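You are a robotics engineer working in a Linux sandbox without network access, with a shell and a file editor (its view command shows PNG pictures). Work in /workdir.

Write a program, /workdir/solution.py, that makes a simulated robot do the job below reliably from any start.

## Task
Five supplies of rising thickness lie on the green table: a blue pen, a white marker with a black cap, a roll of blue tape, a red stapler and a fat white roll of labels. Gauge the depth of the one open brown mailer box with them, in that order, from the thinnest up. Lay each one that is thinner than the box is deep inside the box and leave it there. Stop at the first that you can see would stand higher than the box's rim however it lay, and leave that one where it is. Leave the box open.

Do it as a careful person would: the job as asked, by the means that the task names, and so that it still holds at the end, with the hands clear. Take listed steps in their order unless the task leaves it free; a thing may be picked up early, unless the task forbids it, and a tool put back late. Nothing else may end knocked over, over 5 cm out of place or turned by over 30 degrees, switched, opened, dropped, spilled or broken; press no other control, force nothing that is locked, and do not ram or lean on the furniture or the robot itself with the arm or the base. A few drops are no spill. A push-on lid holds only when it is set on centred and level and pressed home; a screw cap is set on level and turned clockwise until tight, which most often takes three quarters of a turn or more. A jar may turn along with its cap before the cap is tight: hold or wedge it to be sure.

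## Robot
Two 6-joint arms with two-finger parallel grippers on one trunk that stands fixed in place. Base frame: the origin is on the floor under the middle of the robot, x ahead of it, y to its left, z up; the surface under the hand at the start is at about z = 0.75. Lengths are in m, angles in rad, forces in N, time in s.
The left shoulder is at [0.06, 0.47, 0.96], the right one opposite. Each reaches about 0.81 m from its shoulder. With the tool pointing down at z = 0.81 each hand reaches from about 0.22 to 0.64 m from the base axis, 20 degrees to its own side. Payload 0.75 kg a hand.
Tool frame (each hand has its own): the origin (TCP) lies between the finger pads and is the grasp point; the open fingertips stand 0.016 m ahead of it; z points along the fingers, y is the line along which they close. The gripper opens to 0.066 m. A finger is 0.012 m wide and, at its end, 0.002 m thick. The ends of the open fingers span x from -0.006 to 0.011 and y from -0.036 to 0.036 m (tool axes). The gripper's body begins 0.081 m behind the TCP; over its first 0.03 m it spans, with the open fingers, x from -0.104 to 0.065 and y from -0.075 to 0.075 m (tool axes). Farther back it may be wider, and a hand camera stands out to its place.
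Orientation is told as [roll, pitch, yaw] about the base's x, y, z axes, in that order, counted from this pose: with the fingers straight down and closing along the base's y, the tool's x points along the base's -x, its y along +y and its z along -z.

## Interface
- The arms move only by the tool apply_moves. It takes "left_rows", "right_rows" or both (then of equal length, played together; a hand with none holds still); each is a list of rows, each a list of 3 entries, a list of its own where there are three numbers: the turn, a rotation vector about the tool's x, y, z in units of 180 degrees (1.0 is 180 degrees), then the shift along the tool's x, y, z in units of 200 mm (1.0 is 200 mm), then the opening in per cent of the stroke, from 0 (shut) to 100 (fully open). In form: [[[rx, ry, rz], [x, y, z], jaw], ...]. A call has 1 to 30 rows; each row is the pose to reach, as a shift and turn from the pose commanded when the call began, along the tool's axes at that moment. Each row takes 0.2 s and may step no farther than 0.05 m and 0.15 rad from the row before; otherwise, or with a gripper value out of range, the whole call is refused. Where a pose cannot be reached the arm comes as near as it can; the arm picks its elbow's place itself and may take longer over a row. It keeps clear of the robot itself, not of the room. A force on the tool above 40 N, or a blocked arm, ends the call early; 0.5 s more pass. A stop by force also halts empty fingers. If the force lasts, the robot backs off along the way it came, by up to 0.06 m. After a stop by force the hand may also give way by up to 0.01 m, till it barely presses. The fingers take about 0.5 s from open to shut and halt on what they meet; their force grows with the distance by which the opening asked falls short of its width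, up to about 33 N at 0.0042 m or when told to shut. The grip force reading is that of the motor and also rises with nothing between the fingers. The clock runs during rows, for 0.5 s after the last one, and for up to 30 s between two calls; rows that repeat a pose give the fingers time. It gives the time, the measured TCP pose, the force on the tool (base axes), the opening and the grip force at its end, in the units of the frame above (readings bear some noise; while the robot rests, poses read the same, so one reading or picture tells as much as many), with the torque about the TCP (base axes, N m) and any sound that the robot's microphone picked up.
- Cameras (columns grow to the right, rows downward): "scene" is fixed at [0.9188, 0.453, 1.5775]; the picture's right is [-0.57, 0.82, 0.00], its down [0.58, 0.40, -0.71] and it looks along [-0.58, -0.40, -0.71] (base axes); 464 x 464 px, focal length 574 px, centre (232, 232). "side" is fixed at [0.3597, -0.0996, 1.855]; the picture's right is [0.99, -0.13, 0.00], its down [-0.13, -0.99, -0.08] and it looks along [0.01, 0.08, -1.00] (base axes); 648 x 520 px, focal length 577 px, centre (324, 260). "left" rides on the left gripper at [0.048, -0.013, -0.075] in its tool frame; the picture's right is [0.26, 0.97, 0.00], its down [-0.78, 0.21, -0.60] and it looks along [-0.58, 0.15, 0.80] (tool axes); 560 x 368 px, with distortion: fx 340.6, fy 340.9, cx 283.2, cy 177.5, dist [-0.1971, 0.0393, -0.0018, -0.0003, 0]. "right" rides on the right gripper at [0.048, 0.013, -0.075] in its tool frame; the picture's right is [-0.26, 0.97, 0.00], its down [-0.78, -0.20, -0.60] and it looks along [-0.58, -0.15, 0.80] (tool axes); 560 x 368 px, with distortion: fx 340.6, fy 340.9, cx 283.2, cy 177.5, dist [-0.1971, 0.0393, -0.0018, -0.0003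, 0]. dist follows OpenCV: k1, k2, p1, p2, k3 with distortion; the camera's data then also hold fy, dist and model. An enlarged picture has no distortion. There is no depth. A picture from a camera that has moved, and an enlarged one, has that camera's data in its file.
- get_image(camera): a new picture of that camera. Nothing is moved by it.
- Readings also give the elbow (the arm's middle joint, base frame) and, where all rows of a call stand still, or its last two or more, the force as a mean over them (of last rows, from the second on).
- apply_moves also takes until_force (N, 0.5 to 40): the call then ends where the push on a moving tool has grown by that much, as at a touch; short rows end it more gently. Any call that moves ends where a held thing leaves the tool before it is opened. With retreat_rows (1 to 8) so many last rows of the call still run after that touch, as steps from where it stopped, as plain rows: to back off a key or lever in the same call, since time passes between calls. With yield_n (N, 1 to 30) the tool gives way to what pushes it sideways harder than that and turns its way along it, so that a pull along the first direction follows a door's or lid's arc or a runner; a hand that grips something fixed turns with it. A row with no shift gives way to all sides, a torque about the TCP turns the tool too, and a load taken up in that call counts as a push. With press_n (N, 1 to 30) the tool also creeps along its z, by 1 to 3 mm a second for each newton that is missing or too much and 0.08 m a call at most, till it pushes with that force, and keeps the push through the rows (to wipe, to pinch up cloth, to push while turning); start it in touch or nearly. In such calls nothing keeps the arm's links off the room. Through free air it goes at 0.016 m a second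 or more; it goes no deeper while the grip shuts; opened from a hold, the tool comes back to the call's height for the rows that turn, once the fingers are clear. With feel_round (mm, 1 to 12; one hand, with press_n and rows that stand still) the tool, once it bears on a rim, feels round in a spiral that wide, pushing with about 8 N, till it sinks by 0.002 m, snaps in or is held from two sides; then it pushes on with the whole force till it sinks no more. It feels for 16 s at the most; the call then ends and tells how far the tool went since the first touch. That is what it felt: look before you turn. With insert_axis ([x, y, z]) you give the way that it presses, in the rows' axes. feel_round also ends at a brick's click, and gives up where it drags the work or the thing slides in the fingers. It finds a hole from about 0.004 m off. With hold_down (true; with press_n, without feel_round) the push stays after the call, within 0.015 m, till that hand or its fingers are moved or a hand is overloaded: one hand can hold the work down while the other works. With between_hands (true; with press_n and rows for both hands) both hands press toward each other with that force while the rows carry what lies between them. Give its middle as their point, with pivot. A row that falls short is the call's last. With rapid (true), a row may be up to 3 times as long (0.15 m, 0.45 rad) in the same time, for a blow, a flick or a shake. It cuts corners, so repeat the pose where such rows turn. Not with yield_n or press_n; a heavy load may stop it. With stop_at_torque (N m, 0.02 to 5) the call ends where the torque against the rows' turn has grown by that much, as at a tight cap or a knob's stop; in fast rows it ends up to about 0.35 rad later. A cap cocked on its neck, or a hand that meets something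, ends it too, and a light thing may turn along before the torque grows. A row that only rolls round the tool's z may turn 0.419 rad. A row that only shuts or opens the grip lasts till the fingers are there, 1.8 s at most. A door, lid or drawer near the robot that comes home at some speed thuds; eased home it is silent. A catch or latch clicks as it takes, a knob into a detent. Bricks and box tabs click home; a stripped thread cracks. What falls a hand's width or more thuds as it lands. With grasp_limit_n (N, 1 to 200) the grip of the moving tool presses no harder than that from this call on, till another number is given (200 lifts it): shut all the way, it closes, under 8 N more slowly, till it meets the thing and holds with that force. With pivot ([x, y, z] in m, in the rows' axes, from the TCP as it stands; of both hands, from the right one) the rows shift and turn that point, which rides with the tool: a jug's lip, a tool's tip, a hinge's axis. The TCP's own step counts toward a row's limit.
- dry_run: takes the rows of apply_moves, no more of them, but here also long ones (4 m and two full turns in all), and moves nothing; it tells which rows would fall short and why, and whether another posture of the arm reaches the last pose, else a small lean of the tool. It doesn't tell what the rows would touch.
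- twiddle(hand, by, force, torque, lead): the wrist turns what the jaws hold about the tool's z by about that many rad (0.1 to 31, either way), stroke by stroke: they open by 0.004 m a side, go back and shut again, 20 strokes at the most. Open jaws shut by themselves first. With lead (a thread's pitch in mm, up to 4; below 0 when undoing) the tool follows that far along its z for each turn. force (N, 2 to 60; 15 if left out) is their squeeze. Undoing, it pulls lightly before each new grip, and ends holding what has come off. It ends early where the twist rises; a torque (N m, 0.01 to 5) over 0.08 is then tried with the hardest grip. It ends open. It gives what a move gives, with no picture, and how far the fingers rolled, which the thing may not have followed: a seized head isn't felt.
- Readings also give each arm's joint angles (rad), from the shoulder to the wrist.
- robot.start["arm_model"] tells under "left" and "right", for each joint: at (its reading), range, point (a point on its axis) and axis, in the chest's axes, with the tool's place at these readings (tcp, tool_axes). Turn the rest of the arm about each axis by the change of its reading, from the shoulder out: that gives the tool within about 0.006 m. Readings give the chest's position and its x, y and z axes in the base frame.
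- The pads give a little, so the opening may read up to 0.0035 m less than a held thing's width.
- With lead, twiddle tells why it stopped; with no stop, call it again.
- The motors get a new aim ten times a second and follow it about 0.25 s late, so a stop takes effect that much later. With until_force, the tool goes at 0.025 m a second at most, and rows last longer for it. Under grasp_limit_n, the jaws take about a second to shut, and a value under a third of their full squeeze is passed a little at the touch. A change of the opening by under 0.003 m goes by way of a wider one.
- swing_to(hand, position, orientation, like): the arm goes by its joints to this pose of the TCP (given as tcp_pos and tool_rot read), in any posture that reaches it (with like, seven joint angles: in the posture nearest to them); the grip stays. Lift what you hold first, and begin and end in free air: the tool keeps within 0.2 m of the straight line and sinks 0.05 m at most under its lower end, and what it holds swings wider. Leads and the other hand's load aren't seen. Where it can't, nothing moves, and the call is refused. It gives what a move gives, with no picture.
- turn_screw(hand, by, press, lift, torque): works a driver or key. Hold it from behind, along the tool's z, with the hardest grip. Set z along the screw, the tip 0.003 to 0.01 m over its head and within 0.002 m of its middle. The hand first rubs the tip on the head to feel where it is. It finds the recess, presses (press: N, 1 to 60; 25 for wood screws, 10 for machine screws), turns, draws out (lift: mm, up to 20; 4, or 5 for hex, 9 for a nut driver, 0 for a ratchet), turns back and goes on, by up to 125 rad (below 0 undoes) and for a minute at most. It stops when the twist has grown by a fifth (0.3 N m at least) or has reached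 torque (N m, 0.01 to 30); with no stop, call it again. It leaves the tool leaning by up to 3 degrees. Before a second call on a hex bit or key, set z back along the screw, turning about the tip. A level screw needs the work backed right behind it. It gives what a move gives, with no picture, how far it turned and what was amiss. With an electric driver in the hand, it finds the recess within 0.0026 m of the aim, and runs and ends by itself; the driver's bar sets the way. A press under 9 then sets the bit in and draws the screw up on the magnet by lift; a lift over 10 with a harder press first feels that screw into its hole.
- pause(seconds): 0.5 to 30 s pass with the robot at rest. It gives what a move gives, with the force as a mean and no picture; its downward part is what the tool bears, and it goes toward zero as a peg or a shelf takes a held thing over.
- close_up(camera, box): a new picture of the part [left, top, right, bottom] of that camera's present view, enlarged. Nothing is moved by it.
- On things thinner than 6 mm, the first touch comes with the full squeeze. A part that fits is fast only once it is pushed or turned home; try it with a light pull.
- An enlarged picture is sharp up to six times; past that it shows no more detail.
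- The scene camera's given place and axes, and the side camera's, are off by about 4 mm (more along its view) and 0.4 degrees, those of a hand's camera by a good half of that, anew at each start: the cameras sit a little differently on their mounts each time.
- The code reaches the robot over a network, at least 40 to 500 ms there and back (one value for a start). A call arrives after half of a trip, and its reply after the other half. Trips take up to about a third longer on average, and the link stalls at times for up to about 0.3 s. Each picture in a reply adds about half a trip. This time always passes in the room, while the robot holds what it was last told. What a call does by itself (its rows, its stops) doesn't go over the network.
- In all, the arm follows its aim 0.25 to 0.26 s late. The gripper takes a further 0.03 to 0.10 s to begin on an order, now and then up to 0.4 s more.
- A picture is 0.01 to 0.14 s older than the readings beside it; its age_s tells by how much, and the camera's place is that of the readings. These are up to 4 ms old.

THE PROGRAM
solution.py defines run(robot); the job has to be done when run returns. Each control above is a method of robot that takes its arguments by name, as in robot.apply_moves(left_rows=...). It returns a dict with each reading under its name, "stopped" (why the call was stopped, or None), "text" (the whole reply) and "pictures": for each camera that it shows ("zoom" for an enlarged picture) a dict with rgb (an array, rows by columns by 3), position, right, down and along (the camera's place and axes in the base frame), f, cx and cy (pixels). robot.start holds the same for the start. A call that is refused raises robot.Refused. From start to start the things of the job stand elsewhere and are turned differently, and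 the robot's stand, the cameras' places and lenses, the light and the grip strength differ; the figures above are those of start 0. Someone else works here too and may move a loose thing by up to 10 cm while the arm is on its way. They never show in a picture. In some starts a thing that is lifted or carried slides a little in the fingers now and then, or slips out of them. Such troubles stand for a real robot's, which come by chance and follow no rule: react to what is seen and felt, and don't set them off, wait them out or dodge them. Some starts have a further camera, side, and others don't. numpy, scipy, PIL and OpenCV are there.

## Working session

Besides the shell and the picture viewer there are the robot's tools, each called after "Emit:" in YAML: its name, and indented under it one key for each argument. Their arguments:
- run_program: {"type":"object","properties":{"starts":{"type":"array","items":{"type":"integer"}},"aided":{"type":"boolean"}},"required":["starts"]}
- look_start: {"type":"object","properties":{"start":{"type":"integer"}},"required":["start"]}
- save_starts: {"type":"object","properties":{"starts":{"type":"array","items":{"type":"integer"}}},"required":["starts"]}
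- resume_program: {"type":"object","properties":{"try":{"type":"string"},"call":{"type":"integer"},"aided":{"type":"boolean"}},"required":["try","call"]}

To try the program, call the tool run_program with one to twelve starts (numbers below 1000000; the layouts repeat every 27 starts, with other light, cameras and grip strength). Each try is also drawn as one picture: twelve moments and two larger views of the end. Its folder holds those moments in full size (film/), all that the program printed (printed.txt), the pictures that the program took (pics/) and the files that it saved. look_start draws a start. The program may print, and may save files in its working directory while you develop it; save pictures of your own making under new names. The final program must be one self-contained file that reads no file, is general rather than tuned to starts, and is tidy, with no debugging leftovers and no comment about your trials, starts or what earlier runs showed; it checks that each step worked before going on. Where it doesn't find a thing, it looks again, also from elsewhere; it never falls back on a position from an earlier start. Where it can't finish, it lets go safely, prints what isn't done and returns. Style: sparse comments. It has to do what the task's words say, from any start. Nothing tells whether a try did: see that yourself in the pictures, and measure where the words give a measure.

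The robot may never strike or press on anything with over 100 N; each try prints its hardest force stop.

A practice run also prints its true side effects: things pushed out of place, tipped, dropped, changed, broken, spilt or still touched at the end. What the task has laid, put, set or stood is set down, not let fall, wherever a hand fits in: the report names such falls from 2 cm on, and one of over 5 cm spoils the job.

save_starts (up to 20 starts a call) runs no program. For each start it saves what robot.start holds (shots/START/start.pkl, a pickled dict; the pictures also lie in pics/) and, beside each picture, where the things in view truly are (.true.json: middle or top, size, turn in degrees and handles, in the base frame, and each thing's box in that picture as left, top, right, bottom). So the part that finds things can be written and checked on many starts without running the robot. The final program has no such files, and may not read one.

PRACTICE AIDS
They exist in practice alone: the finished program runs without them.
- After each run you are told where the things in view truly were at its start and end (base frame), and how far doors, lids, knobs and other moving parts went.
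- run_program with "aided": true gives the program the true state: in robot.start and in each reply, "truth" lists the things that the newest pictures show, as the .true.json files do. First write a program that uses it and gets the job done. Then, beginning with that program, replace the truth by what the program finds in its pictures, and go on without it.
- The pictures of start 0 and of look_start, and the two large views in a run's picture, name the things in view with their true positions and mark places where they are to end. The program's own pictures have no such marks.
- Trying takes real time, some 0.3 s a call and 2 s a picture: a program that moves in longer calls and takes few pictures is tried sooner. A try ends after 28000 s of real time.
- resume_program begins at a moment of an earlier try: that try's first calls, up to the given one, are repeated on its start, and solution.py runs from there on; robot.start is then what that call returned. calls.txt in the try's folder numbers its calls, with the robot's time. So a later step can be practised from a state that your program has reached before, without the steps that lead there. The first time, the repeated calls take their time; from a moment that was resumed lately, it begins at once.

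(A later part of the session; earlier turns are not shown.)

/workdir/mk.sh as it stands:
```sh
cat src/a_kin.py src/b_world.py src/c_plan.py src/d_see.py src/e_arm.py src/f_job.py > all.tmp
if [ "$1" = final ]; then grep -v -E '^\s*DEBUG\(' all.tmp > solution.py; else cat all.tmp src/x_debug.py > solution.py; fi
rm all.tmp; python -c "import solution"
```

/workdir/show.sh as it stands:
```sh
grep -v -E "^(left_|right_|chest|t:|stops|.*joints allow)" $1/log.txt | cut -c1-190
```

```bash
cd /workdir && cat src/d_see.py
```

```text
# ---------------------------------------------------------------- pictures

BLUE, RED, WHITE, BLACK, GREEN, CARD, GLARE = range(7)


def ramp(x, low, high):
    return np.clip((x - low) / (high - low), 0, 1)


def white_balance(rgb):
    pixels, gain = rgb[::3, ::3].reshape(-1, 3) + 1.0, np.ones(3)
    for limit in (0.3, 0.15):
        even = pixels * gain
        grey = (np.ptp(even, axis=1) < limit * even.max(1)) & (pixels.max(1) < 245) & (pixels.min(1) > 25)
        if grey.mean() > 0.02:
            gain = np.median(pixels[grey, 1:2] / pixels[grey], 0)
    return np.clip(gain, 0.87, 1.17)


def colours(rgb, gain):
    """How much each pixel is of each colour class, from 0 to 1."""
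    r, g, b = np.moveaxis(cv2.GaussianBlur(rgb * gain.astype(np.float32), (0, 0), 0.6), -1, 0)
    top = np.maximum.reduce([r, g, b])
    warm, yellow = (r - g) / (top + 8), (np.minimum(r, g) - b) / (top + 8)
    bright = ramp(rgb.astype(np.float32), 235, 250)
    brown = np.maximum(ramp(warm, 0.04, 0.09), bright[..., 0])
    green = (1 - brown) * ramp(yellow, 0.1, 0.24)
    card = brown * ramp(warm, 0.45, 0.35) * ramp(yellow, 0.07, 0.14)
    ground = green + card
    usual = np.average(top, weights=ground + 1e-4)
    light = (cv2.blur(top * ground, (61, 61)) + 0.15 * usual) / (cv2.blur(ground, (61, 61)) + 0.15)
    grey = ramp((top - np.minimum.reduce([r, g, b])) / (top + 30), 0.3, 0.16)
    return np.float32([ramp((b - r) / (top + 8), 0.08, 0.3) * ramp((b - g) / (top + 8), 0, 0.15),
                       ramp(warm * (1 + 1.5 * bright[..., 0]), 0.14, 0.3)
                       * ramp(yellow / (1 - 0.5 * bright[..., 0]), 0.12, 0.06),
                       grey * ramp(top / np.minimum(light, 140), 0.9, 1.4),
                       ramp(yellow, 0.3, 0.14) * ramp(abs(r - b) / (top + 30), 0.34, 0.18)
                       * ramp(top / light, 1.0, 0.7),
                       green, card, bright[..., :2].min(-1)])


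class View:
    """A picture without distortion, its colours, and the part of it that the arms leave in sight."""

    def __init__(self, camera, picture, reading, gain):
        self.camera, self.rgb, self.f = camera, picture["rgb"], picture["f"]
        self.eye = np.array(picture["position"], float)
        self.axes = np.array([picture[k] for k in ("right", "down", "along")], float).T
        self.centre = np.array([picture["cx"], picture["cy"]]) - 0.5
        self.clear = np.ones(self.rgb.shape[:2], np.float32)
        if "dist" in picture:
            lens = np.array([[self.f, 0, self.centre[0]], [0, picture["fy"], self.centre[1]], [0, 0, 1]])
            wide = lens.copy()
            wide[0, 0] = wide[1, 1] = self.f = 0.92 * self.f
            self.rgb, self.clear = (cv2.undistort(image, lens, np.array(picture["dist"]), None, wide)
                                    for image in (self.rgb, self.clear))
        self.frame = self.clear.copy()
        for hand in SIDE:
            self.hide_arm(hand, reading)
        self.colour, self.maps = colours(self.rgb, gain), {}
        gleam = np.ones([int(np.clip(0.005 * self.f / (self.eye[2] - TABLE), 3, 15)) | 1] * 2)
        self.colour[BLACK] = cv2.morphologyEx(self.colour[BLACK], cv2.MORPH_CLOSE, gleam)

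    def hide_arm(self, hand, reading):
        tool = tool_spheres(hand, reading[hand + "_gripper_width"])
        centres, radii = arm_spheres(hand, joints_of(reading, hand)[None], tool)
        if hand == self.camera:
            centres, radii = placed(tool[:FINGERS], pose_of(reading, hand))[None], tool[:FINGERS, 3] - 0.005
        for centre, radius in zip(centres[0], radii + 0.005):
            depth = (centre - self.eye) @ self.axes[:, 2]
            if depth > radius + 0.005:
                cv2.circle(self.clear, self.project(centre).round().astype(int).tolist(),
                           int(self.f * radius / depth), 0, -1)

    def cover(self, P):
        """Takes the outline of these points out of sight."""
        hull = cv2.convexHull(self.project(P).round().astype(np.int32))
        for image in (self.clear, *self.colour):
            cv2.fillConvexPoly(image, hull, 0)
            cv2.polylines(image, [hull], True, 0, 3)

    def sees(self, P, box):
        return self.read(self.clear, self.project(P)) * ~box.hides(P, self.eye)

    def project(self, P):
        Q = (P - self.eye) @ self.axes
        return np.where(Q[..., 2:] > 0.01, Q[..., :2] / np.maximum(Q[..., 2:], 0.01) * self.f + self.centre, -99)

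    @staticmethod
    def read(image, pixels):
        rows = pixels.reshape(-1, *pixels.shape[-2:]).astype(np.float32)
        values = [cv2.remap(image, rows[k:k + 30000], None, cv2.INTER_LINEAR) for k in range(0, len(rows), 30000)]
        return np.concatenate(values).reshape(pixels.shape[:-1] + image.shape[2:])

    def edges(self, colour, blur):
        """Strength and doubled direction of the edges in and around a colour."""
        if (colour, blur) not in self.maps:
            logs = cv2.GaussianBlur(np.log(self.rgb.astype(np.float32) + 20), (0, 0), 0.7)
            z = (((cv2.Sobel(logs, -1, 1, 0) + 1j * cv2.Sobel(logs, -1, 0, 1)) / 8) ** 2).mean(-1)
            faint = 0.045 if colour == CARD else 0.02
            z *= cv2.dilate(self.colour[colour], np.ones((5, 5))) * self.clear / (abs(z) + faint ** 2)
            self.maps[colour, blur] = cv2.GaussianBlur(np.float32(np.dstack([z.real, z.imag])), (0, 0), blur)
        return self.maps[colour, blur]

    def support(self, edges, P, ahead):
        """How well an edge runs from each point toward the point ahead of it."""
        pixels = self.project(P)
        u, v = np.moveaxis(self.project(ahead) - pixels, -1, 0)
        found = self.read(edges, pixels)
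        return (found[..., 0] * (v * v - u * u) - found[..., 1] * 2 * u * v) / (u * u + v * v + 0.05)


def climb(score, X, spread, rounds, rng, shrink=0.8):
    """Refines each row of X toward a peak of the score."""
    for k in range(rounds):
        Y = X[:, None] + rng.normal(size=(len(X), 32, X.shape[1])) * spread * shrink ** k
        Y[:, 0] = X
        best = np.argsort(-score(Y.reshape(-1, X.shape[1])).reshape(len(X), -1), 1)[:, :4]
        X = np.array([0.4, 0.3, 0.2, 0.1]) @ np.take_along_axis(Y, best[..., None], 1)
    return X, score(X)


def distinct(X, score, apart, count):
    """The best rows of x, y, yaw that differ from each other."""
    picks = []
    while len(picks) < count and np.isfinite(score.max()):
        picks.append(X[score.argmax()])
        alike = (norm(X[:, :2] - picks[-1][:2]) < apart) & (abs(wrap(X[:, 2] - picks[-1][2])) < 0.4)
        score = np.where(alike, -np.inf, score)
    return np.array(picks)


# ---------------------------------------------------------------- finding the things

# A contour sample: centre, tangent, outward direction, half sizes and rounding of its section, colour, weight.
def rod(start, end, radius, colour, count, heights, half=(0, 0, 0), outer=(1, 1)):
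    def at(x):
        return x, 0, np.interp(x, np.linspace(start, end, len(heights)), heights)

    rows = [(*at(x), 1, 0, 0, 0, s, 0, *half, radius, colour, 1)
            for x in np.linspace(start, end, 2 * count + 1)[1::2] for s in (-1, 1)]
    tall = radius + half[2]
    return rows + [(*np.add(at(x), (0, 0, tall * (1 - free))), 0, 1, 0, s, 0, 0, 0, 0, 0.7 * tall * free, 0, colour, 2)
                   for x, s, free in zip((start, end), (-1, 1), outer)]


def ring(radius, low, high, colour, count, outward=1):
    return [(radius * c, radius * s, (low + high) / 2, -s, c, 0, outward * c, outward * s, 0,
             0, 0, (high - low) / 2, 0, colour, 1)
            for c, s in ((math.cos(a), math.sin(a)) for a in np.arange(count) * 2 * math.pi / count)]


CONTOUR = {name: np.array(rows) for name, rows in {
    "pen": rod(-0.062, 0.02, 0.0048, BLUE, 8, [0.005], outer=(1, 0))
    + rod(0.02, 0.054, 0.005, BLACK, 2, [0.005], outer=(0, 1)),
    "marker": rod(-0.058, 0.021, 0.0083, WHITE, 6, [0.009], outer=(0, 0))
    + rod(0.021, 0.0675, 0.009, BLACK, 4, [0.009], outer=(0, 1))
    + rod(-0.0675, -0.058, 0.0083, BLACK, 1, [0.009], outer=(1, 0)),
    "tape": ring(0.056, 0, 0.025, BLUE, 18) + ring(0.041, 0.025, 0.025, BLUE, 12, -1),
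    "stapler": rod(-0.071, 0.069, 0.007, RED, 9, [0.046, 0.047, 0.044, 0.039, 0.033], (0, 0.009, 0.003))
    + [(x, 0, 0.004, -1, 0, 0, 0, 0, -1, 0, 0.018, 0.003, 0, BLACK, 1) for x in (-0.06, -0.04, 0, 0.04, 0.06)],
    "labels": ring(0.045, 0, 0.106, WHITE, 20) + ring(0.044, 0.106, 0.106, WHITE, 18)
    + [(0, 0, z, 0, 0, 1, s, s, 0, 0, 0, 0, 0.045, WHITE, 1) for z in (0.025, 0.055, 0.085) for s in (-1, 1)]}.items()}
# A point of one colour by which a thing is first noticed, and how wide the thing is there.
ANCHOR = {"pen": (BLUE, (-0.02, 0, 0.005), 0.01), "marker": (BLACK, (0.044, 0, 0.009), 0.018),
          "tape": (BLUE, (0.048, 0, 0.025), 0.016), "stapler": (RED, (0, 0, 0.044), 0.03),
          "labels": (WHITE, (0, 0, 0.09), 0.03)}
STAPLER_TOP = np.array([(x, y, z + h) for x, z, half in ((-0.069, 0.046, 0.012), (-0.045, 0.047, 0.016), (0, 0.044, 0.016),
                                                         (0.067, 0.033, 0.015))
                        for y in (-half, half) for h in (-0.008, 0.008)])
SWUNG = 0.65
TRUST = {"side": 1, "scene": 0.5}
GROUND = np.stack(np.meshgrid(np.arange(0.15, 0.9, 0.004), np.arange(-0.66, 0.66, 0.004), indexing="ij"), -1)


def poses_of(X):
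    return X[:, [0, 1, 3]], turn(2, X[:, 2])


def contour(name, eye, poses):
    """Points of the thing's outline and their outward directions, for each pose."""
    model, (p, R) = CONTOUR[name], poses
    rays = model[:, :3] - (eye - p)[:, None] @ R
    out = np.cross(model[:, 3:6], rays)
    out *= (np.sign((out * model[:, 6:9]).sum(-1)) / (norm(out) + 1e-9))[..., None]
    points = model[:, :3] + np.sign(out) * model[:, 9:12] + out * model[:, 12:13]
    R = np.swapaxes(R, 1, 2)
    return points @ R + p[:, None], out @ R


def match(name, view, poses, reaches, box=None):
    """Evidence for the thing at each pose (1 for all of its outline, below 0 for a clash) and its share in sight."""
    model = CONTOUR[name]
    tints, weights = model[:, 13], model[:, 14] / model[:, 14].sum()
    points, out = contour(name, view.eye, poses)
    total = 0
    for reach in reaches:
        inner, outer = view.project(points - reach * out), view.project(points + reach * out)
        fit = np.zeros(points.shape[:2])
        for colour in np.unique(tints).astype(int):
            mine = tints == colour
            fit[:, mine] = view.read(view.colour[colour], inner[:, mine])
            if name == "labels":
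                edges = view.edges(WHITE, round(0.3 * reach * view.f / (view.eye[2] - TABLE), 1))
                on, within = (view.support(edges, P, P + 0.005 * model[:, 3:6])
                              for P in (points, points - (reach + 0.005) * out))
                fit *= ramp(on - np.maximum(within, 0), 0, 0.5)
            else:
                fit[:, mine] *= 1 - view.read(view.colour[colour], outer[:, mine])
        if name not in BORE:
            sides = np.flatnonzero(model[:, 3] == 1).reshape(-1, 2)
            fit[:, sides] = 0.35 * fit[:, sides] + 0.65 * fit[:, sides].min(-1, keepdims=True)
        total = total + fit / len(reaches)
    seen = view.read(view.clear, inner) * view.read(view.clear, outer)
    if view.camera in SIDE and name != "labels":
        seen = seen * (1 - 0.8 * view.read(view.colour[GLARE], np.where((tints == WHITE)[:, None], outer, inner)))
        seen = np.maximum(seen, total * (tints != BLACK) * (view.read(view.frame, outer) > 0.99))
    if name == "stapler":
        seen[:, tints == BLACK] *= ramp(-(out[:, tints == BLACK] * poses[1][:, None, :, 2]).sum(-1), 0.15, 0.3)
    if box:
        seen = seen * ~box.hides(points, view.eye)
    return (seen * (total - 0.3)) @ weights / 0.7, seen @ weights


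def best_fits(name, view, X, count, rng, box, doubt=lambda X: 0):
    """Refines the best of these rows of x, y, yaw, z; returns them, best first, with evidence and share in sight."""
    wide = min(0.4 * ANCHOR[name][2], 0.008)
    score = np.concatenate([match(name, view, poses_of(X[k:k + 4000]), [wide])[0] for k in range(0, len(X), 4000)])
    X = distinct(X, score - doubt(X), 0.015, count)
    fine = max(0.0015, 1.3 * norm(X[0, [0, 1, 3]] - view.eye) / view.f)
    reaches = [min(fine, wide), wide]
    spread = np.array([0.004, 0.004, 0.07 * (name not in BORE), 0.003 * (view.camera in SIDE)])
    X, _ = climb(lambda Y: match(name, view, poses_of(Y), reaches)[0] - ((Y[:, 3] - TABLE) / 0.05) ** 2 - doubt(Y),
                 X, spread, 10, rng)
    score, share = match(name, view, poses_of(X), reaches, box)
    order = np.argsort(doubt(X) - score)
    return X[order], score[order], share[order]


def sight(name, view, rng, box):
    """Likely poses of a thing anywhere in one picture."""
    colour, anchor, width = ANCHOR[name]
    step = max(int(width / 0.012), 1)
    cells = GROUND[::step, ::step]
    P = np.dstack([cells, np.full(cells.shape[:2], TABLE + anchor[2])])
    tint = view.read(view.colour[colour] * view.clear, view.project(P))
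    size = int(3.5 * width / 0.004 / step) | 1
    stands_out = tint if name == "labels" else cv2.blur(tint, (2, 2)) * 0.3 + tint * 0.7 - cv2.blur(tint, (size, size))
    stands_out[(P[..., 0] > 0.72) & (box.inset(P) < 0)] = 0
    order = np.argsort(-stands_out, None)[:9000 if name == "labels" else 500]
    spots = P.reshape(-1, 3)[order[stands_out.flat[order] > 0.15]]
    if not len(spots):
        return []
    yaws = np.arange(0, 2 * math.pi, {"labels": 9, "tape": 0.25}.get(name, 0.15))
    feet = (spots[:, None] - turn(2, yaws) @ np.array(anchor)).reshape(-1, 3)
    X = np.c_[feet[:, :2], np.tile(yaws, len(spots)) * (name not in BORE), feet[:, 2]]
    X, score, _ = best_fits(name, view, X, 8, rng, box)
    return list(X[score > (0.1 if name == "labels" else 0.15)][:3])


def track(name, view, x, reach, rng, box):
    """The thing's pose near an expected one, the evidence for it, and the share of it that is in sight."""
    across, along = (np.linspace(-reach, reach, 2 * round(reach / step) + 1) for step in (0.003, 0.007))
    yaws = [0] if name in BORE else np.arange(-4, 5) * 2.5 * reach
    flips = [0, math.pi] if name == "stapler" else [0]
    a, b, yaw, flip = (grid.ravel() for grid in np.meshgrid(along, across, yaws, flips))
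    X = x + np.c_[np.c_[a, b] @ turn(2, -x[2])[:2, :2], yaw + flip, 0 * a]

    def doubt(Y):
        turned_round = (np.cos(Y[:, 2] - x[2]) < 0) * (view.camera in SIDE)
        return 0.08 * (norm(Y[:, :2] - x[:2]) / reach) ** 2 + 0.03 * turned_round

    return [part[0] for part in best_fits(name, view, X, 2 + len(flips), rng, box, doubt)]


def in_hand(name, view, tool, held, rng, settled):
    """A held thing's pose in the tool frame: how it was gripped or, once that is settled, how it has swung since."""
    def moved(X):
        R = turn(1, X[..., 3]) @ turn(2, X[..., 4])
        return compose((PINCH + X[..., :3], R), (held[0] - PINCH, held[1]))

    def score(X):
        return match(name, view, compose(tool, moved(X)), reaches)[0] - ((X / leeway) ** 2).sum(1)

    reaches = [0.0012, min(0.4 * ANCHOR[name][2], 0.008)]
    leeway = np.array([0.05, 0.006, 0.03, 8, 0.15] if settled else [0.1, 0.025, 0.025, 0.3, 0.4])
    spread = np.array([0.004, 0.0005, 0.002, 0.08, 0.01] if settled else [0.005, 0.0025, 0.002, 0.01, 0.03])
    X = np.outer(np.arange(-7, 8), [0, 0, 0, 0.25, 0] if settled else [0.007, 0, 0, 0, 0])
    X, value = climb(score, X, spread, 12, rng)
    x = X[np.argmax(value + 0.06 * (abs(X[:, 3]) < SWUNG))]
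    DEBUG("   in hand", np.round(x * (1000, 1000, 1000, 1, 1), 2), np.round(value, 2))
    return moved(x), x[0], x[3], value.max()


def swing_of(name, view, tool, held, rng):
    """How far a held thing has swung in the fingers; 0 where that is unclear or too little to matter."""
    if name != "stapler":
        *_, swing, score = in_hand(name, view, tool, held, rng, True)
        return swing * (score > 0.15 and abs(swing) > SWUNG)
    # The stapler may be seen end-on and fill the picture, so its red area is compared instead of its outline.
    grid = np.meshgrid(np.arange(-2, 3) * 0.01, [-0.008, 0, 0.008], np.arange(-18, 19) * 0.1)
    slide, sag, swing = map(np.ravel, grid)
    poses = compose(tool, swung(held, swing, np.c_[slide, 0 * slide, sag]))
    red, shares = view.colour[RED][::4, ::4], []
    for P in placed(STAPLER_TOP, poses):
        pixels = view.project(P[(P - view.eye) @ view.axes[:, 2] > 0.011]) / 4
        top = cv2.fillConvexPoly(np.zeros_like(red), cv2.convexHull(pixels.round().astype(np.int32)), 1)
        top *= view.frame[::4, ::4]
        shares.append((top * red).sum() / (np.maximum(top, red).sum() + 1))
    score = shares - (slide / 0.08) ** 2 - (sag / 0.05) ** 2 - 0.06 * np.minimum(abs(swing), 1)
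    k = score.argmax()
    steeper = math.acos(poses[1][k, 2, 2]) - math.acos(min(tool[1][2] @ held[1][:, 2], 1))
    DEBUG("   in hand", round(swing[k], 2), "steep", round(steeper, 2), round(score[k], 2))
    return swing[k] * (score[k] > 0.48 and steeper > 0.33)


def identify(name, views, rng, box, belief):
    """The pose on which the pictures agree best, and the evidence for it, to which belief(pose) adds."""
    options = [(None, 0)]
    for guess in [x for view in views for x in sight(name, view, rng, box)]:
        X, scores, _ = map(np.array, zip(*(track(name, view, guess, 0.018, rng, box) for view in views)))
        weights = np.maximum(scores, 0.01) ** 2 * [TRUST.get(view.camera, 0.1) for view in views]
        x = X[weights.argmax()].copy()
        X[:, 2] = x[2] + wrap(X[:, 2] - x[2], math.pi)
        x[:3] = np.average(X[:, :3], 0, weights)
        options.append((x, scores.max() + 0.6 * (np.maximum(scores, -0.25).sum() - scores.max()) + belief(x)))
    return max(options, key=lambda option: option[1])


def outline(name, x):
    length, width, height = SIZE[name]
    flat = [(a * length / 2, b * width / 2) for a in (-1, 1) for b in (-1, 1)]
    if name in BORE:
        flat = turn(2, np.arange(16) * math.pi / 8)[:, :2, 0] * length / 2
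    return placed(np.array([(a, b, z) for a, b in flat for z in (0, height)]), flat_pose(*x))


def signed_distance(mask):
    if not mask.any():
        return np.ones(mask.shape)
    return (ndimage.distance_transform_edt(~mask) - ndimage.distance_transform_edt(mask)) * World.CELL


def map_table(world, views):
    """Notes where the table is bare and where other goods lie on it."""
    seen, green = np.zeros((2, *World.SHAPE), bool)
    for view in views:
        for part in world.box.parts():
            view.cover(part)
        pixels = view.project(World.CELLS)
        here = view.read(view.clear, pixels) > 0.99
        seen |= here
        green |= here & (cv2.blur(view.read(view.colour[GREEN], pixels), (3, 3)) > 0.55)
    green = ndimage.binary_opening(green, iterations=2)
    past_edge = np.maximum.accumulate(ndimage.maximum_filter1d(green, 41, 1), 0)
    goods = ndimage.binary_opening(seen & ~green & past_edge, iterations=5)
    near_things = np.zeros(World.SHAPE, bool)
    for name, pose in world.things.items():
        near_things |= thing_distance(name, local(World.CELLS, pose)) < 0.03
    world.clutter = signed_distance(goods & ~near_things)
    table = ndimage.binary_closing(green | near_things & past_edge, iterations=3)
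    world.bare = -signed_distance(table)


# ---------------------------------------------------------------- finding the box

def along_lines(lines):
    """Points every few centimetres on the lines, and the lines' directions there."""
    rows = []
    for a, b in np.array(lines):
        count = round(norm(b - a) / 0.04)
        rows += [(a + t * (b - a), (b - a) / norm(b - a)) for t in (np.arange(count) + 0.5) / count]
    return np.array(rows)


BODY_EDGES = along_lines(
    [((s * x, -y, z), (s * x, y, z)) for s in (-1, 1)
     for x, y, z in ((0.176, 0.15, RIM), (0.162, 0.14, RIM), (0.162, 0.14, FLOOR), (0.176, 0.15, TABLE))]
    + [((-0.162, y, z), (0.162, y, z)) for y, z in ((-0.146, RIM), (-0.1405, RIM), (-0.1405, FLOOR), (-0.146, TABLE),
                                                    (0.1405, FLOOR), (0.151, TABLE), (0.143, RIM))])
LID_EDGES = along_lines(
    [((-0.18, 0.38, 0), (0.18, 0.38, 0))]
    + [line for s in (-1, 1) for line in (((s * 0.17, 0, 0), (s * 0.17, 0.3, 0)),
                                          ((s * 0.168, 0.03, 0.066), (s * 0.168, 0.26, 0.066)),
                                          ((s * 0.18, 0.305, 0), (s * 0.18, 0.375, 0)))])
BODY_FACES = np.array([(x, y, z) for x in (-0.145, 0, 0.145) for y in (-0.125, 0, 0.125) for z in (FLOOR, RIM)])
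LID_FACES = np.array([(x, y, 0) for x in (-0.15, -0.05, 0.05, 0.15) for y in (0.08, 0.17, 0.26, 0.36)])


def box_points(X, body, lid):
    """Model points in the base frame, for rows of x, y, yaw, lid angle and extra height of the rim."""
    rise = X[:, 4, None, None] * UP
    points = np.concatenate([body + rise * (body[:, 2:] > RIM - 0.01),
                             lid @ np.swapaxes(lid_axes(X[:, 3]), 1, 2) + HINGE + rise], 1)
    return points @ turn(2, -X[:, 2]) + X[:, None, [0, 1, 1]] * (1, 1, 0)


def box_match(view, edges, X, use=slice(None)):
    """Edge support, summed over the chosen model points, and how much of the box's faces is not cardboard."""
    support = view.support(edges, *(box_points(X, *(e[:, 0] + t * e[:, 1] for e in (BODY_EDGES, LID_EDGES)))[:, use]
                                    for t in (0, 0.005)))
    other = view.read((1 - view.colour[CARD]) * view.clear, view.project(box_points(X, BODY_FACES, LID_FACES)))
    return support.sum(1) / 100 - 0.6 * other.mean(1)


def box_in_sight(view, x):
    return ~Box(*x[:4]).hides(box_points(x[None, :5], BODY_EDGES[:, 0], LID_EDGES[:, 0])[0], view.eye)


def fit_box(view, X, rng):
    """Refines guesses of the box in one picture; returns them with their scores."""
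    rough, sharp = view.edges(CARD, 2.5), view.edges(CARD, 0.6)
    fitted = []
    for x in X:
        for edges, spread in ((rough, (0.008, 0.008, 0.04, 0, 0)), (sharp, (0.003, 0.003, 0.012, 0.012, 0))):
            use = box_in_sight(view, x)
            (x,), (score,) = climb(lambda Y: box_match(view, edges, Y, use), x[None], np.array(spread), 10, rng)
        fitted.append((*x, score))
    return np.array(fitted)


def guess_box(views, rng):
    def scorer(blur, gain, use):
        edges = [view.edges(CARD, blur) * gain for view in views]
        return lambda X: sum(box_match(view, e, X, use) for view, e in zip(views, edges))

    grid = np.meshgrid(np.arange(0.4, 0.85, 0.016), np.arange(-0.3, 0.3, 0.016), np.arange(64) * math.pi / 32,
                       [OPEN_LID], [0])
    X = np.stack(grid, -1).reshape(-1, 5)
    X = distinct(X, np.concatenate(list(map(scorer(3.5, 3, slice(0, None, 3)), np.array_split(X, 30)))), 0.025, 80)
    X, score = climb(scorer(1.5, 1, slice(None)), X, np.array([0.01, 0.01, 0.05, 0, 0]), 8, rng)
    return distinct(X, score, 0.012, 12)


def locate_box(views, rng, known=None):
    """The box's place, lid angle and depth as all pictures together show them, and the score of that."""
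    fixed = [view for view in views if view.camera not in SIDE]
    X = guess_box(fixed, rng) if known is None else np.array([[*known.state, 0], [*known.state[:3], 3.05, 0]])
    for jitter in (0.008, 0):
        fits = np.array([fit_box(view, X, rng) for view in views])
        scores = fits[..., 5] - (norm(fits[..., :2] - np.median(fits[:len(fixed), :, :2], 0)) / 0.1) ** 2
        best = np.average(scores, 0, [1 if view in fixed else 0.5 for view in views]).argmax()
        fits = fits[:len(fixed), best]
        weights = np.maximum(fits[:, 5], 0.01) ** 2 * [TRUST[view.camera] for view in fixed]
        x = np.average(fits[:, :5], 0, weights)
        X = np.vstack([fits[:, :5], x + rng.normal(size=(7, 5)) * jitter * (1, 1, 2, 1, 0)])
        views = fixed
    depths = [climb(lambda Y: box_match(view, view.edges(CARD, 0.6), Y, box_in_sight(view, fit)) - (Y[:, 4] / 0.03) ** 2,
                    fit[None, :5], np.array([0.001, 0.001, 0.003, 0.003, 0.003]), 10, rng)[0][0, 4]
              for view, fit in zip(fixed, fits)]
    x[3] += 0.6 * (OPEN_LID - x[3]) * (abs(x[3] - OPEN_LID) < 0.06)
    return Box(*x[:4]), RIM - FLOOR + np.average(depths, 0, weights), fits[:, 5].max()
```

```bash
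cd /workdir && cat src/e_arm.py src/x_debug.py
```

```text
# ---------------------------------------------------------------- motion

class Trouble(Exception):
    """A step did not go as planned; the job looks again and retries."""


class Change(Trouble):
    """Something is no longer where it was; the pose that was tried is not to blame."""


class Halt(Trouble):
    """The robot has cut a move short because of the force that it reads."""


class Missing(Trouble):
    """A thing is nowhere to be seen."""


WEIGHT = {"tape": 0.7, "stapler": 2.3}
FIRM, LOOSE = 200, 5


def strokes(path, way, paces):
    """Joint goals along a path, each with the way its joints last turned and its pace, in separate strokes.

    On a stretched arm, friction reads as enough force to halt it if shoulder and elbow turn opposite ways.
    There they take turns instead, in short strokes up and down during which both push the same way.
    """
    goal, parts = path[0], [[]]
    for k, (q, pace) in enumerate(zip(path[1:], paces), 2):
        turned = np.clip(way + (q - goal) / 0.003, -1, 1)
        if q[2] < STRETCHED:
            down = 1 if way[1] > 0 else -1
            due = down * (q - goal)[1:3] * (0.7, 0.4)
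            if due.min() < -(0.0003 if due.max() <= 0 else 0.003 if down > 0 or k == len(path) else 0.011):
                down = -down
            turned[1:3] = down
            if (way[1:3] != down).any():
                parts.append([(goal, np.r_[way[0], down, down, way[3:]], 0.022)])
            q = np.r_[q[0], down * np.maximum(down * q[1:3], down * goal[1:3]), q[3:]]
        goal, way = q, turned
        parts[-1].append((goal, way, pace))
    return [[np.array(column) for column in zip(*part)] for part in parts if part]


def spaced(hand, start, aims, paces):
    """Tool poses for rows that lead from a pose through these joint aims, each within its pace."""
    aims = np.vstack([inverse(hand, *start)[0], aims])
    P, R = forward(hand, np.concatenate([np.linspace(a, b, 9)[1:] for a, b in zip(aims, aims[1:])]))
    shifts = norm(np.diff(P, axis=0, prepend=start[0][None]))
    turns = norm(rotvec(np.swapaxes(np.concatenate([start[1][None], R[:-1]]), 1, 2) @ R))
    pace = np.repeat(paces, 8)
    rows = np.cumsum(np.maximum(shifts / pace, turns / np.minimum(5 * pace, 0.12)))
    picks = np.searchsorted(rows, np.linspace(0, rows[-1], int(rows[-1]) + 2)[1:-1]).tolist() + [-1]
    return [(P[k], R[k]) for k in picks]


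class Arm:
    def __init__(self, robot, world, hand, rng):
        self.robot, self.world, self.hand, self.rng = robot, world, hand, rng
        self.jaw, self.squeeze = STROKE, FIRM
        self.load, self.swing, self.way_back = None, 0, None
        self.take(robot.start)
        self.aim, self.goal, self.way = None, self.q, np.zeros(6)

    def take(self, reading):
        self.reading = self.world.reading = reading
        self.q = joints_of(reading, self.hand)
        self.pose = pose_of(reading, self.hand)
        self.width = reading[self.hand + "_gripper_width"]
        self.world.set_arm(self.hand, self.q)

    def lead(self, q, way):
        """How far each joint's aim must lie past its goal to overcome weight and friction."""
        reach, weight = overhang(q), WEIGHT.get(self.load and self.load[0], 0)
        friction = np.tile([0.003, 0.004, 0.008, 0.005, 0.005, 0.006], (len(q), 1))
        friction[:, 1] += (0.035 + 0.003 * weight) * reach
        sag = np.outer(0.006 + (0.035 + 0.009 * weight) * reach, np.eye(6)[1]) + (0.01 + 0.002 * weight) * np.eye(6)[2]
        return way * friction - sag

    def sync(self):
        """Makes the commanded pose known by commanding one in which the arm stays as it is."""
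        self.goal, self.way = self.q, np.zeros(6)
        p, R = forward(self.hand, self.q + self.lead(self.q[None], 0)[0])
        try:
            self.take(self.robot.swing_to(hand=self.hand, position=p.tolist(),
                                          orientation=Rotation.from_matrix(R @ DOWN).as_euler("xyz").tolist(),
                                          like=self.reading[self.hand + "_joint angles"]))
            self.aim = self.pose if self.reading["stopped"] else (p, R)
        except self.robot.Refused:
            self.aim = self.pose

    def send(self, poses):
        """Plays absolute poses as rows."""
        while poses:
            p0, R0 = self.aim
            rows = []
            for p, R in poses[:30]:
                spin = rotvec(R0.T @ R)
                if norm(spin) > 2.6:
                    break
                rows.append([(spin / math.pi).tolist(), ((p - p0) @ R0 / 0.2).tolist(), 100 * self.jaw / STROKE])
            try:
                self.take(self.robot.apply_moves(**{self.hand + "_rows": rows}, grasp_limit_n=self.squeeze))
                stopped = self.reading["stopped"] or "out of reach" in self.reading["text"] and "a pose is out of reach"
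            except self.robot.Refused as refusal:
                stopped = refusal
            if stopped:
                DEBUG("STOP", self.reading["text"])
                self.sync()
                kind = Change if "left the tool" in str(stopped) else Halt if "force" in str(stopped) else Trouble
                raise kind(f"the {self.hand} arm halted ({stopped})")
            self.aim, poses = poses[len(rows) - 1], poses[len(rows):]

    def play(self, path, pace, resumes=3):
        """Follows a joint path; pace is the longest step of a row at each of its points."""
        if self.aim is None:
            self.sync()
        poses, pace = [self.aim], np.broadcast_to(pace, len(path))
        for goals, ways, paces in strokes(np.vstack([self.goal, path]), self.way, pace):
            poses += spaced(self.hand, poses[-1], goals + self.lead(goals, ways), paces)
            self.goal, self.way = goals[-1], ways[-1]
        try:
            self.send(poses[1:])
        except Halt:
            k = norm((path - self.q) * LEVER).argmin()
            if not resumes or self.q[2] > STRETCHED + 0.1 or self.pose[0][2] < FLOOR + 0.025:
                raise
            fading = np.maximum(1 - np.arange(1, len(path) - k + 1) / min(len(path) - k, 10), 0)
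            self.play(path[k:] + np.outer(fading, self.q - path[k]), pace[k:], resumes - 1)

    def space(self):
        load = self.load and (self.load[0], swung(self.load[1], self.swing))
        return Space(self.world, self.hand, max(self.width, self.jaw), load)

    def laden(self, q):
        """Whether the shoulder may be too weak to raise the load in this posture."""
        return self.load is not None and self.load[0] == HEAVY and overhang(q) > 0.565

    def go(self, p, R, berth=None):
        """Goes to a pose or, given a berth, as far as the last place on the way that has so much room."""
        self.squeeze = FIRM
        space, q = self.space(), np.clip(inverse(self.hand, p, R)[0], Q_LOW, Q_HIGH)
        if self.laden(q):
            space.limits[:, 1] = min(q[1], self.goal[1]) if self.laden(self.goal) else Q_LOW[1], max(q[1], self.goal[1])
        path = route(space, self.goal, q, self.rng)
        if path is None:
            raise Trouble(f"there is no free path for the {self.hand} arm")
        path = resample(path, 0.003)
        gaps = space.clearances(path)
        if berth:
            path = path[:1 + np.max(np.flatnonzero(gaps[:, 0] > berth), initial=1)]
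        room = ndimage.minimum_filter1d(gaps[:len(path), :3].min(1), 15)
        DEBUG("go", self.hand, "room", (space.clearances(path).min(0) * 1000).round(), "ends", (space.clearances(path[[0, -1]])[:, 0] * 1000).round(), "len", len(path) * 3, "s e", np.round(q[1:3], 2))
        self.play(path, np.clip(room * 0.7, 0.01, 0.036))

    def line(self, p, R):
        p0, R0 = forward(self.hand, self.goal)
        spin = rotvec(R0.T @ R)
        t = np.linspace(0, 1, int(max(norm(p - p0) / 0.003, norm(spin) / 0.02)) + 2)[1:, None]
        path, _ = inverse(self.hand, p0 + t * (p - p0), R0 @ rotmat(t * spin))
        if norm(forward(self.hand, path[-1])[0] - p) > 0.005 or abs(path - path.clip(Q_LOW, Q_HIGH)).max() > 0.05:
            raise Trouble(f"the place is out of the {self.hand} arm's reach")
        self.play(path, 0.012)

    def above(self, p, R, height):
        """The best place over a pose to come down from or to rise to, with the fingers sliding in their own plane."""
        space, flat = self.space(), UP - R[:, 1] * R[2, 1]
        options = []
        for way in (flat, UP, flat - R[:, 2], -R[:, 2], flat - 3 * R[:, 2]):
            for part in (1, 0.7, 0.4):
                target = p + way / max(way[2], 0.3) * height * part
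                q, ok = inverse(self.hand, np.linspace(p, target, 6)[1:], np.tile(R, (5, 1, 1)))
                droop = max(q[-1, 1] - q[0, 1] + 0.55 * height, 0) * self.laden(q[0])
                options.append((space.strain(q).mean() + 2 * (1 - part) + 20 * droop + 1e3 * (not ok.all()), target))
        return min(options, key=lambda option: option[0])[1]

    def rise(self, height):
        p, R = forward(self.hand, self.goal)
        self.line(self.above(p, R, height), R)

    def arc(self, p, R, floor):
        """A path down to a pose round the low end of a swung load, which the floor turns back; None without room."""
        name, held = self.load
        balls, angles = thing_spheres(name), np.linspace(self.swing + math.copysign(0.1, self.swing), 0, 30)
        spokes = (placed(balls, swung(held, angles)) - PINCH) @ R.T
        end = spokes[:, spokes[0, :, 2].argmin()]
        heights = np.maximum(floor + balls[0, 3] - 0.004 - spokes[..., 2].min(1) - (p + R @ PINCH)[2], 0.014)
        space = Space(self.world, self.hand, self.width)
        for share in (1, 0.75):
            arc = p + np.c_[share * (end[-1] - end)[:, :2], heights]
            arc = np.vstack([np.linspace(arc[0] + 0.02 * UP, arc[0], 6, endpoint=False), arc])
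            path, ok = inverse(self.hand, arc, np.tile(R, (len(arc), 1, 1)))
            room = space.clearances(path)[:, 0]
            DEBUG("   unswing", share, ok.all(), room.min())
            if ok.all() and room.min() > min(room[-1] - 0.005, 0.01):
                return path
        return None

    def unswing(self, arc):
        """Only a light pinch lets the load turn; a firm one would drag the box along."""
        self.go(*forward(self.hand, arc[0]))
        self.play(arc[:7], 0.006)
        self.squeeze = LOOSE
        self.play(arc[7:], 0.004)

    def lower(self, p, R, beyond, back_off=0.0):
        """Steps down to a pose, or this far beyond it, until a touch; returns how far above the pose it got."""
        outward = p - HAND * R[:, 2] - shoulder(self.hand)
        slant = max(0.05 - outward[2] / norm(outward), 0) * (self.goal[2] < STRETCHED)
        up, heights, pushes = UP + slant * outward / norm(outward), [], []
        first = np.clip(forward(self.hand, self.goal)[0][2] - p[2] - 0.002, 0.004, 0.014)
        for step, aim in enumerate(np.arange(first, -0.026, -0.003)):
            self.line(p + aim * up, R)
            heights.append(self.pose[0][2] - p[2])
            pushes.append(max(self.reading[self.hand + "_contact_force"][2], 1))
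            DEBUG("   lower", round(aim * 1000), "pos", np.round((self.pose[0] - p) * 1000, 1), self.reading[self.hand + "_contact_force"])
            touched = (step > 1 and heights[-3] - heights[-1] < 0.001 or heights[-1] > aim + 0.013 and pushes[-1] > 4
                       or pushes[-1] > min(np.median(pushes[:3]) + 7, 15))
            if touched or heights[-1] < 0.0015 - beyond:
                break
        self.goal, self.way = self.q, np.zeros(6)
        tips = placed(tool_spheres(self.hand, self.width)[:FINGERS], self.pose)[:, 2].min()
        with suppress(Halt):
            if back_off and tips < FLOOR + 0.022 and (touched or heights[-1] > aim + 0.005):
                self.line(self.pose[0] + back_off * up, self.pose[1])
            else:
                self.send(spaced(self.hand, self.aim, self.q + self.lead(self.q[None], 0), 0.03))
        DEBUG("   relaxed", np.round((self.pose[0] - p) * 1000, 1), self.reading[self.hand + "_contact_force"])
        return heights[-1]

    def grip(self, opening):
        self.jaw = opening
        self.send([self.aim] * 3)

    def prop(self, back, p, R):
        self.jaw = 0.004
        self.go(back, R)
        self.way_back = back, R
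        self.line(p, R)

    def park(self):
        if self.way_back:
            pose, self.way_back = self.way_back, None
            self.line(*pose)
        side = SIDE[self.hand]
        rest = np.array([0.05, 0.2 * side, 0.97]), turn(2, -side * math.pi / 2) @ DOWN
        if abs(self.q - inverse(self.hand, *rest)[0]).max() > 0.1:
            self.go(*rest)


import pickle, time, traceback
TRUE = {}
T0 = time.process_time()
NAMES = {'pen': 'pen', 'marker': 'marker pen', 'tape': 'masking tape', 'stapler': 'stapler', 'labels': 'label roll'}
import builtins
def DEBUG(*a):
    with open('log.txt', 'a') as f: builtins.print(*a, file=f)
def print(*a): DEBUG(*a); builtins.print(*a)
def CHECK(name, x):
    if x is None or not TRUE: return ''
    if name == 'box':
        t = TRUE.get('top')
        if not t: return ''
        return f"| err {np.round((x[:2]-t['top'][:2])*1000)} {math.degrees(wrap(x[2]-math.radians(t['yaw']))):.1f} lid {TRUE.get('mailer box lid',{}).get('now')}"
    t = TRUE.get(NAMES[name])
    if not t: return '| no truth'
    return f"| err {np.round((x[:2]-t['centre'][:2])*1000)} {0 if name in BORE else math.degrees(wrap(x[2]-math.radians(t['yaw']))):.0f} tilt {t.get('tilt')} z {t.get('foot_top_z')}"
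class Spy:
    def __init__(self, robot):
        self.r, self.Refused, self.n = robot, robot.Refused, 0
        self.start = robot.start
        if NO_SIDE: self.start = {**robot.start, 'pictures': {c: p for c, p in robot.start['pictures'].items() if c != 'side'}}
        self.note(robot.start, 'start')
    def note(self, reply, tag):
        for t in reply.get('truth') or []:
            if t['name'] != 'mailer box lid' or (t['now'] > 50 and t['centre'][0] < 0.95 and abs(t['centre'][1]) < 0.45): TRUE['top' if t['name'] == 'mailer box' and 'top' in t else t['name']] = t
        if tag:
            light = {k: v for k, v in {**(JOB[0].world.reading if JOB else {}), **reply}.items() if k != 'pictures'}
            light['pictures'] = {c: {k: v for k, v in p.items() if k != 'rgb'} for c, p in reply['pictures'].items()}
            light['all'] = dict(TRUE)
            if JOB: light['things'], light['box'] = dict(JOB[0].world.things), JOB[0].world.box and JOB[0].world.box.state
            pickle.dump(light, open(f'r{self.n:03d}_{tag}.pkl', 'wb'))
    def __getattr__(self, name):
        def call(**k):
            self.n += 1
            reply = getattr(self.r, name)(**k)
            self.note(reply, k.get('camera'))
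            if name != 'get_image':
                for l in reply['text'].split('\n'):
                    if not l.startswith(('left_', 'right_', 't:', 'chest', 'stops so', 'truth')) and 'joints allow' not in l: DEBUG('   TEXT', self.n, l[:300])
            if name == 'get_image': DEBUG(f"      [{self.n} {k['camera']} t={JOB[0].world.reading['t']:.0f} cpu={time.process_time()-T0:.0f}]")
            return reply
        return call
JOB = []
_init = Job.__init__
def init(self, robot): _init(self, robot); JOB.append(self)
Job.__init__ = init
_run = run
def run(robot):
    np.set_printoptions(suppress=True, linewidth=200)
    _run(Spy(robot))
NO_SIDE = False
```

```bash
cd /workdir && sh mk.sh && tail -2 solution.py && cat brief.sh low.sh
```

```text
    _run(Spy(robot))
NO_SIDE = False
for d in "$@"; do echo "== $d"; grep -E "Trying|Done|Not done|Traceback|Error|unswing" $d/log.txt | cut -c1-150; grep -E "^  swing" $d/log.txt | awk '{ if ($2>0.25 || $2<-0.25) print }'; grep "^go" $d/log.txt | tr -d '[]' | awk '{ if (m=="" || $4<m) m=$4 } END {print "min room", m}'; done
sh show.sh $1 | grep -v -E "spot|in hand|^ +\[|^STOP|^stopped|relaxed" | awk '/^   plan /{p=$0;next} /lower/{z=$0; sub(/\].*/,"",z); n=split(z,a," "); l=l" "$2":"a[n]"/"$NF;next} {if(p!="")print p; p=""; if(l!="")print "   lower" l; l=""; print}' | tr -d ']' | cut -c1-165
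```

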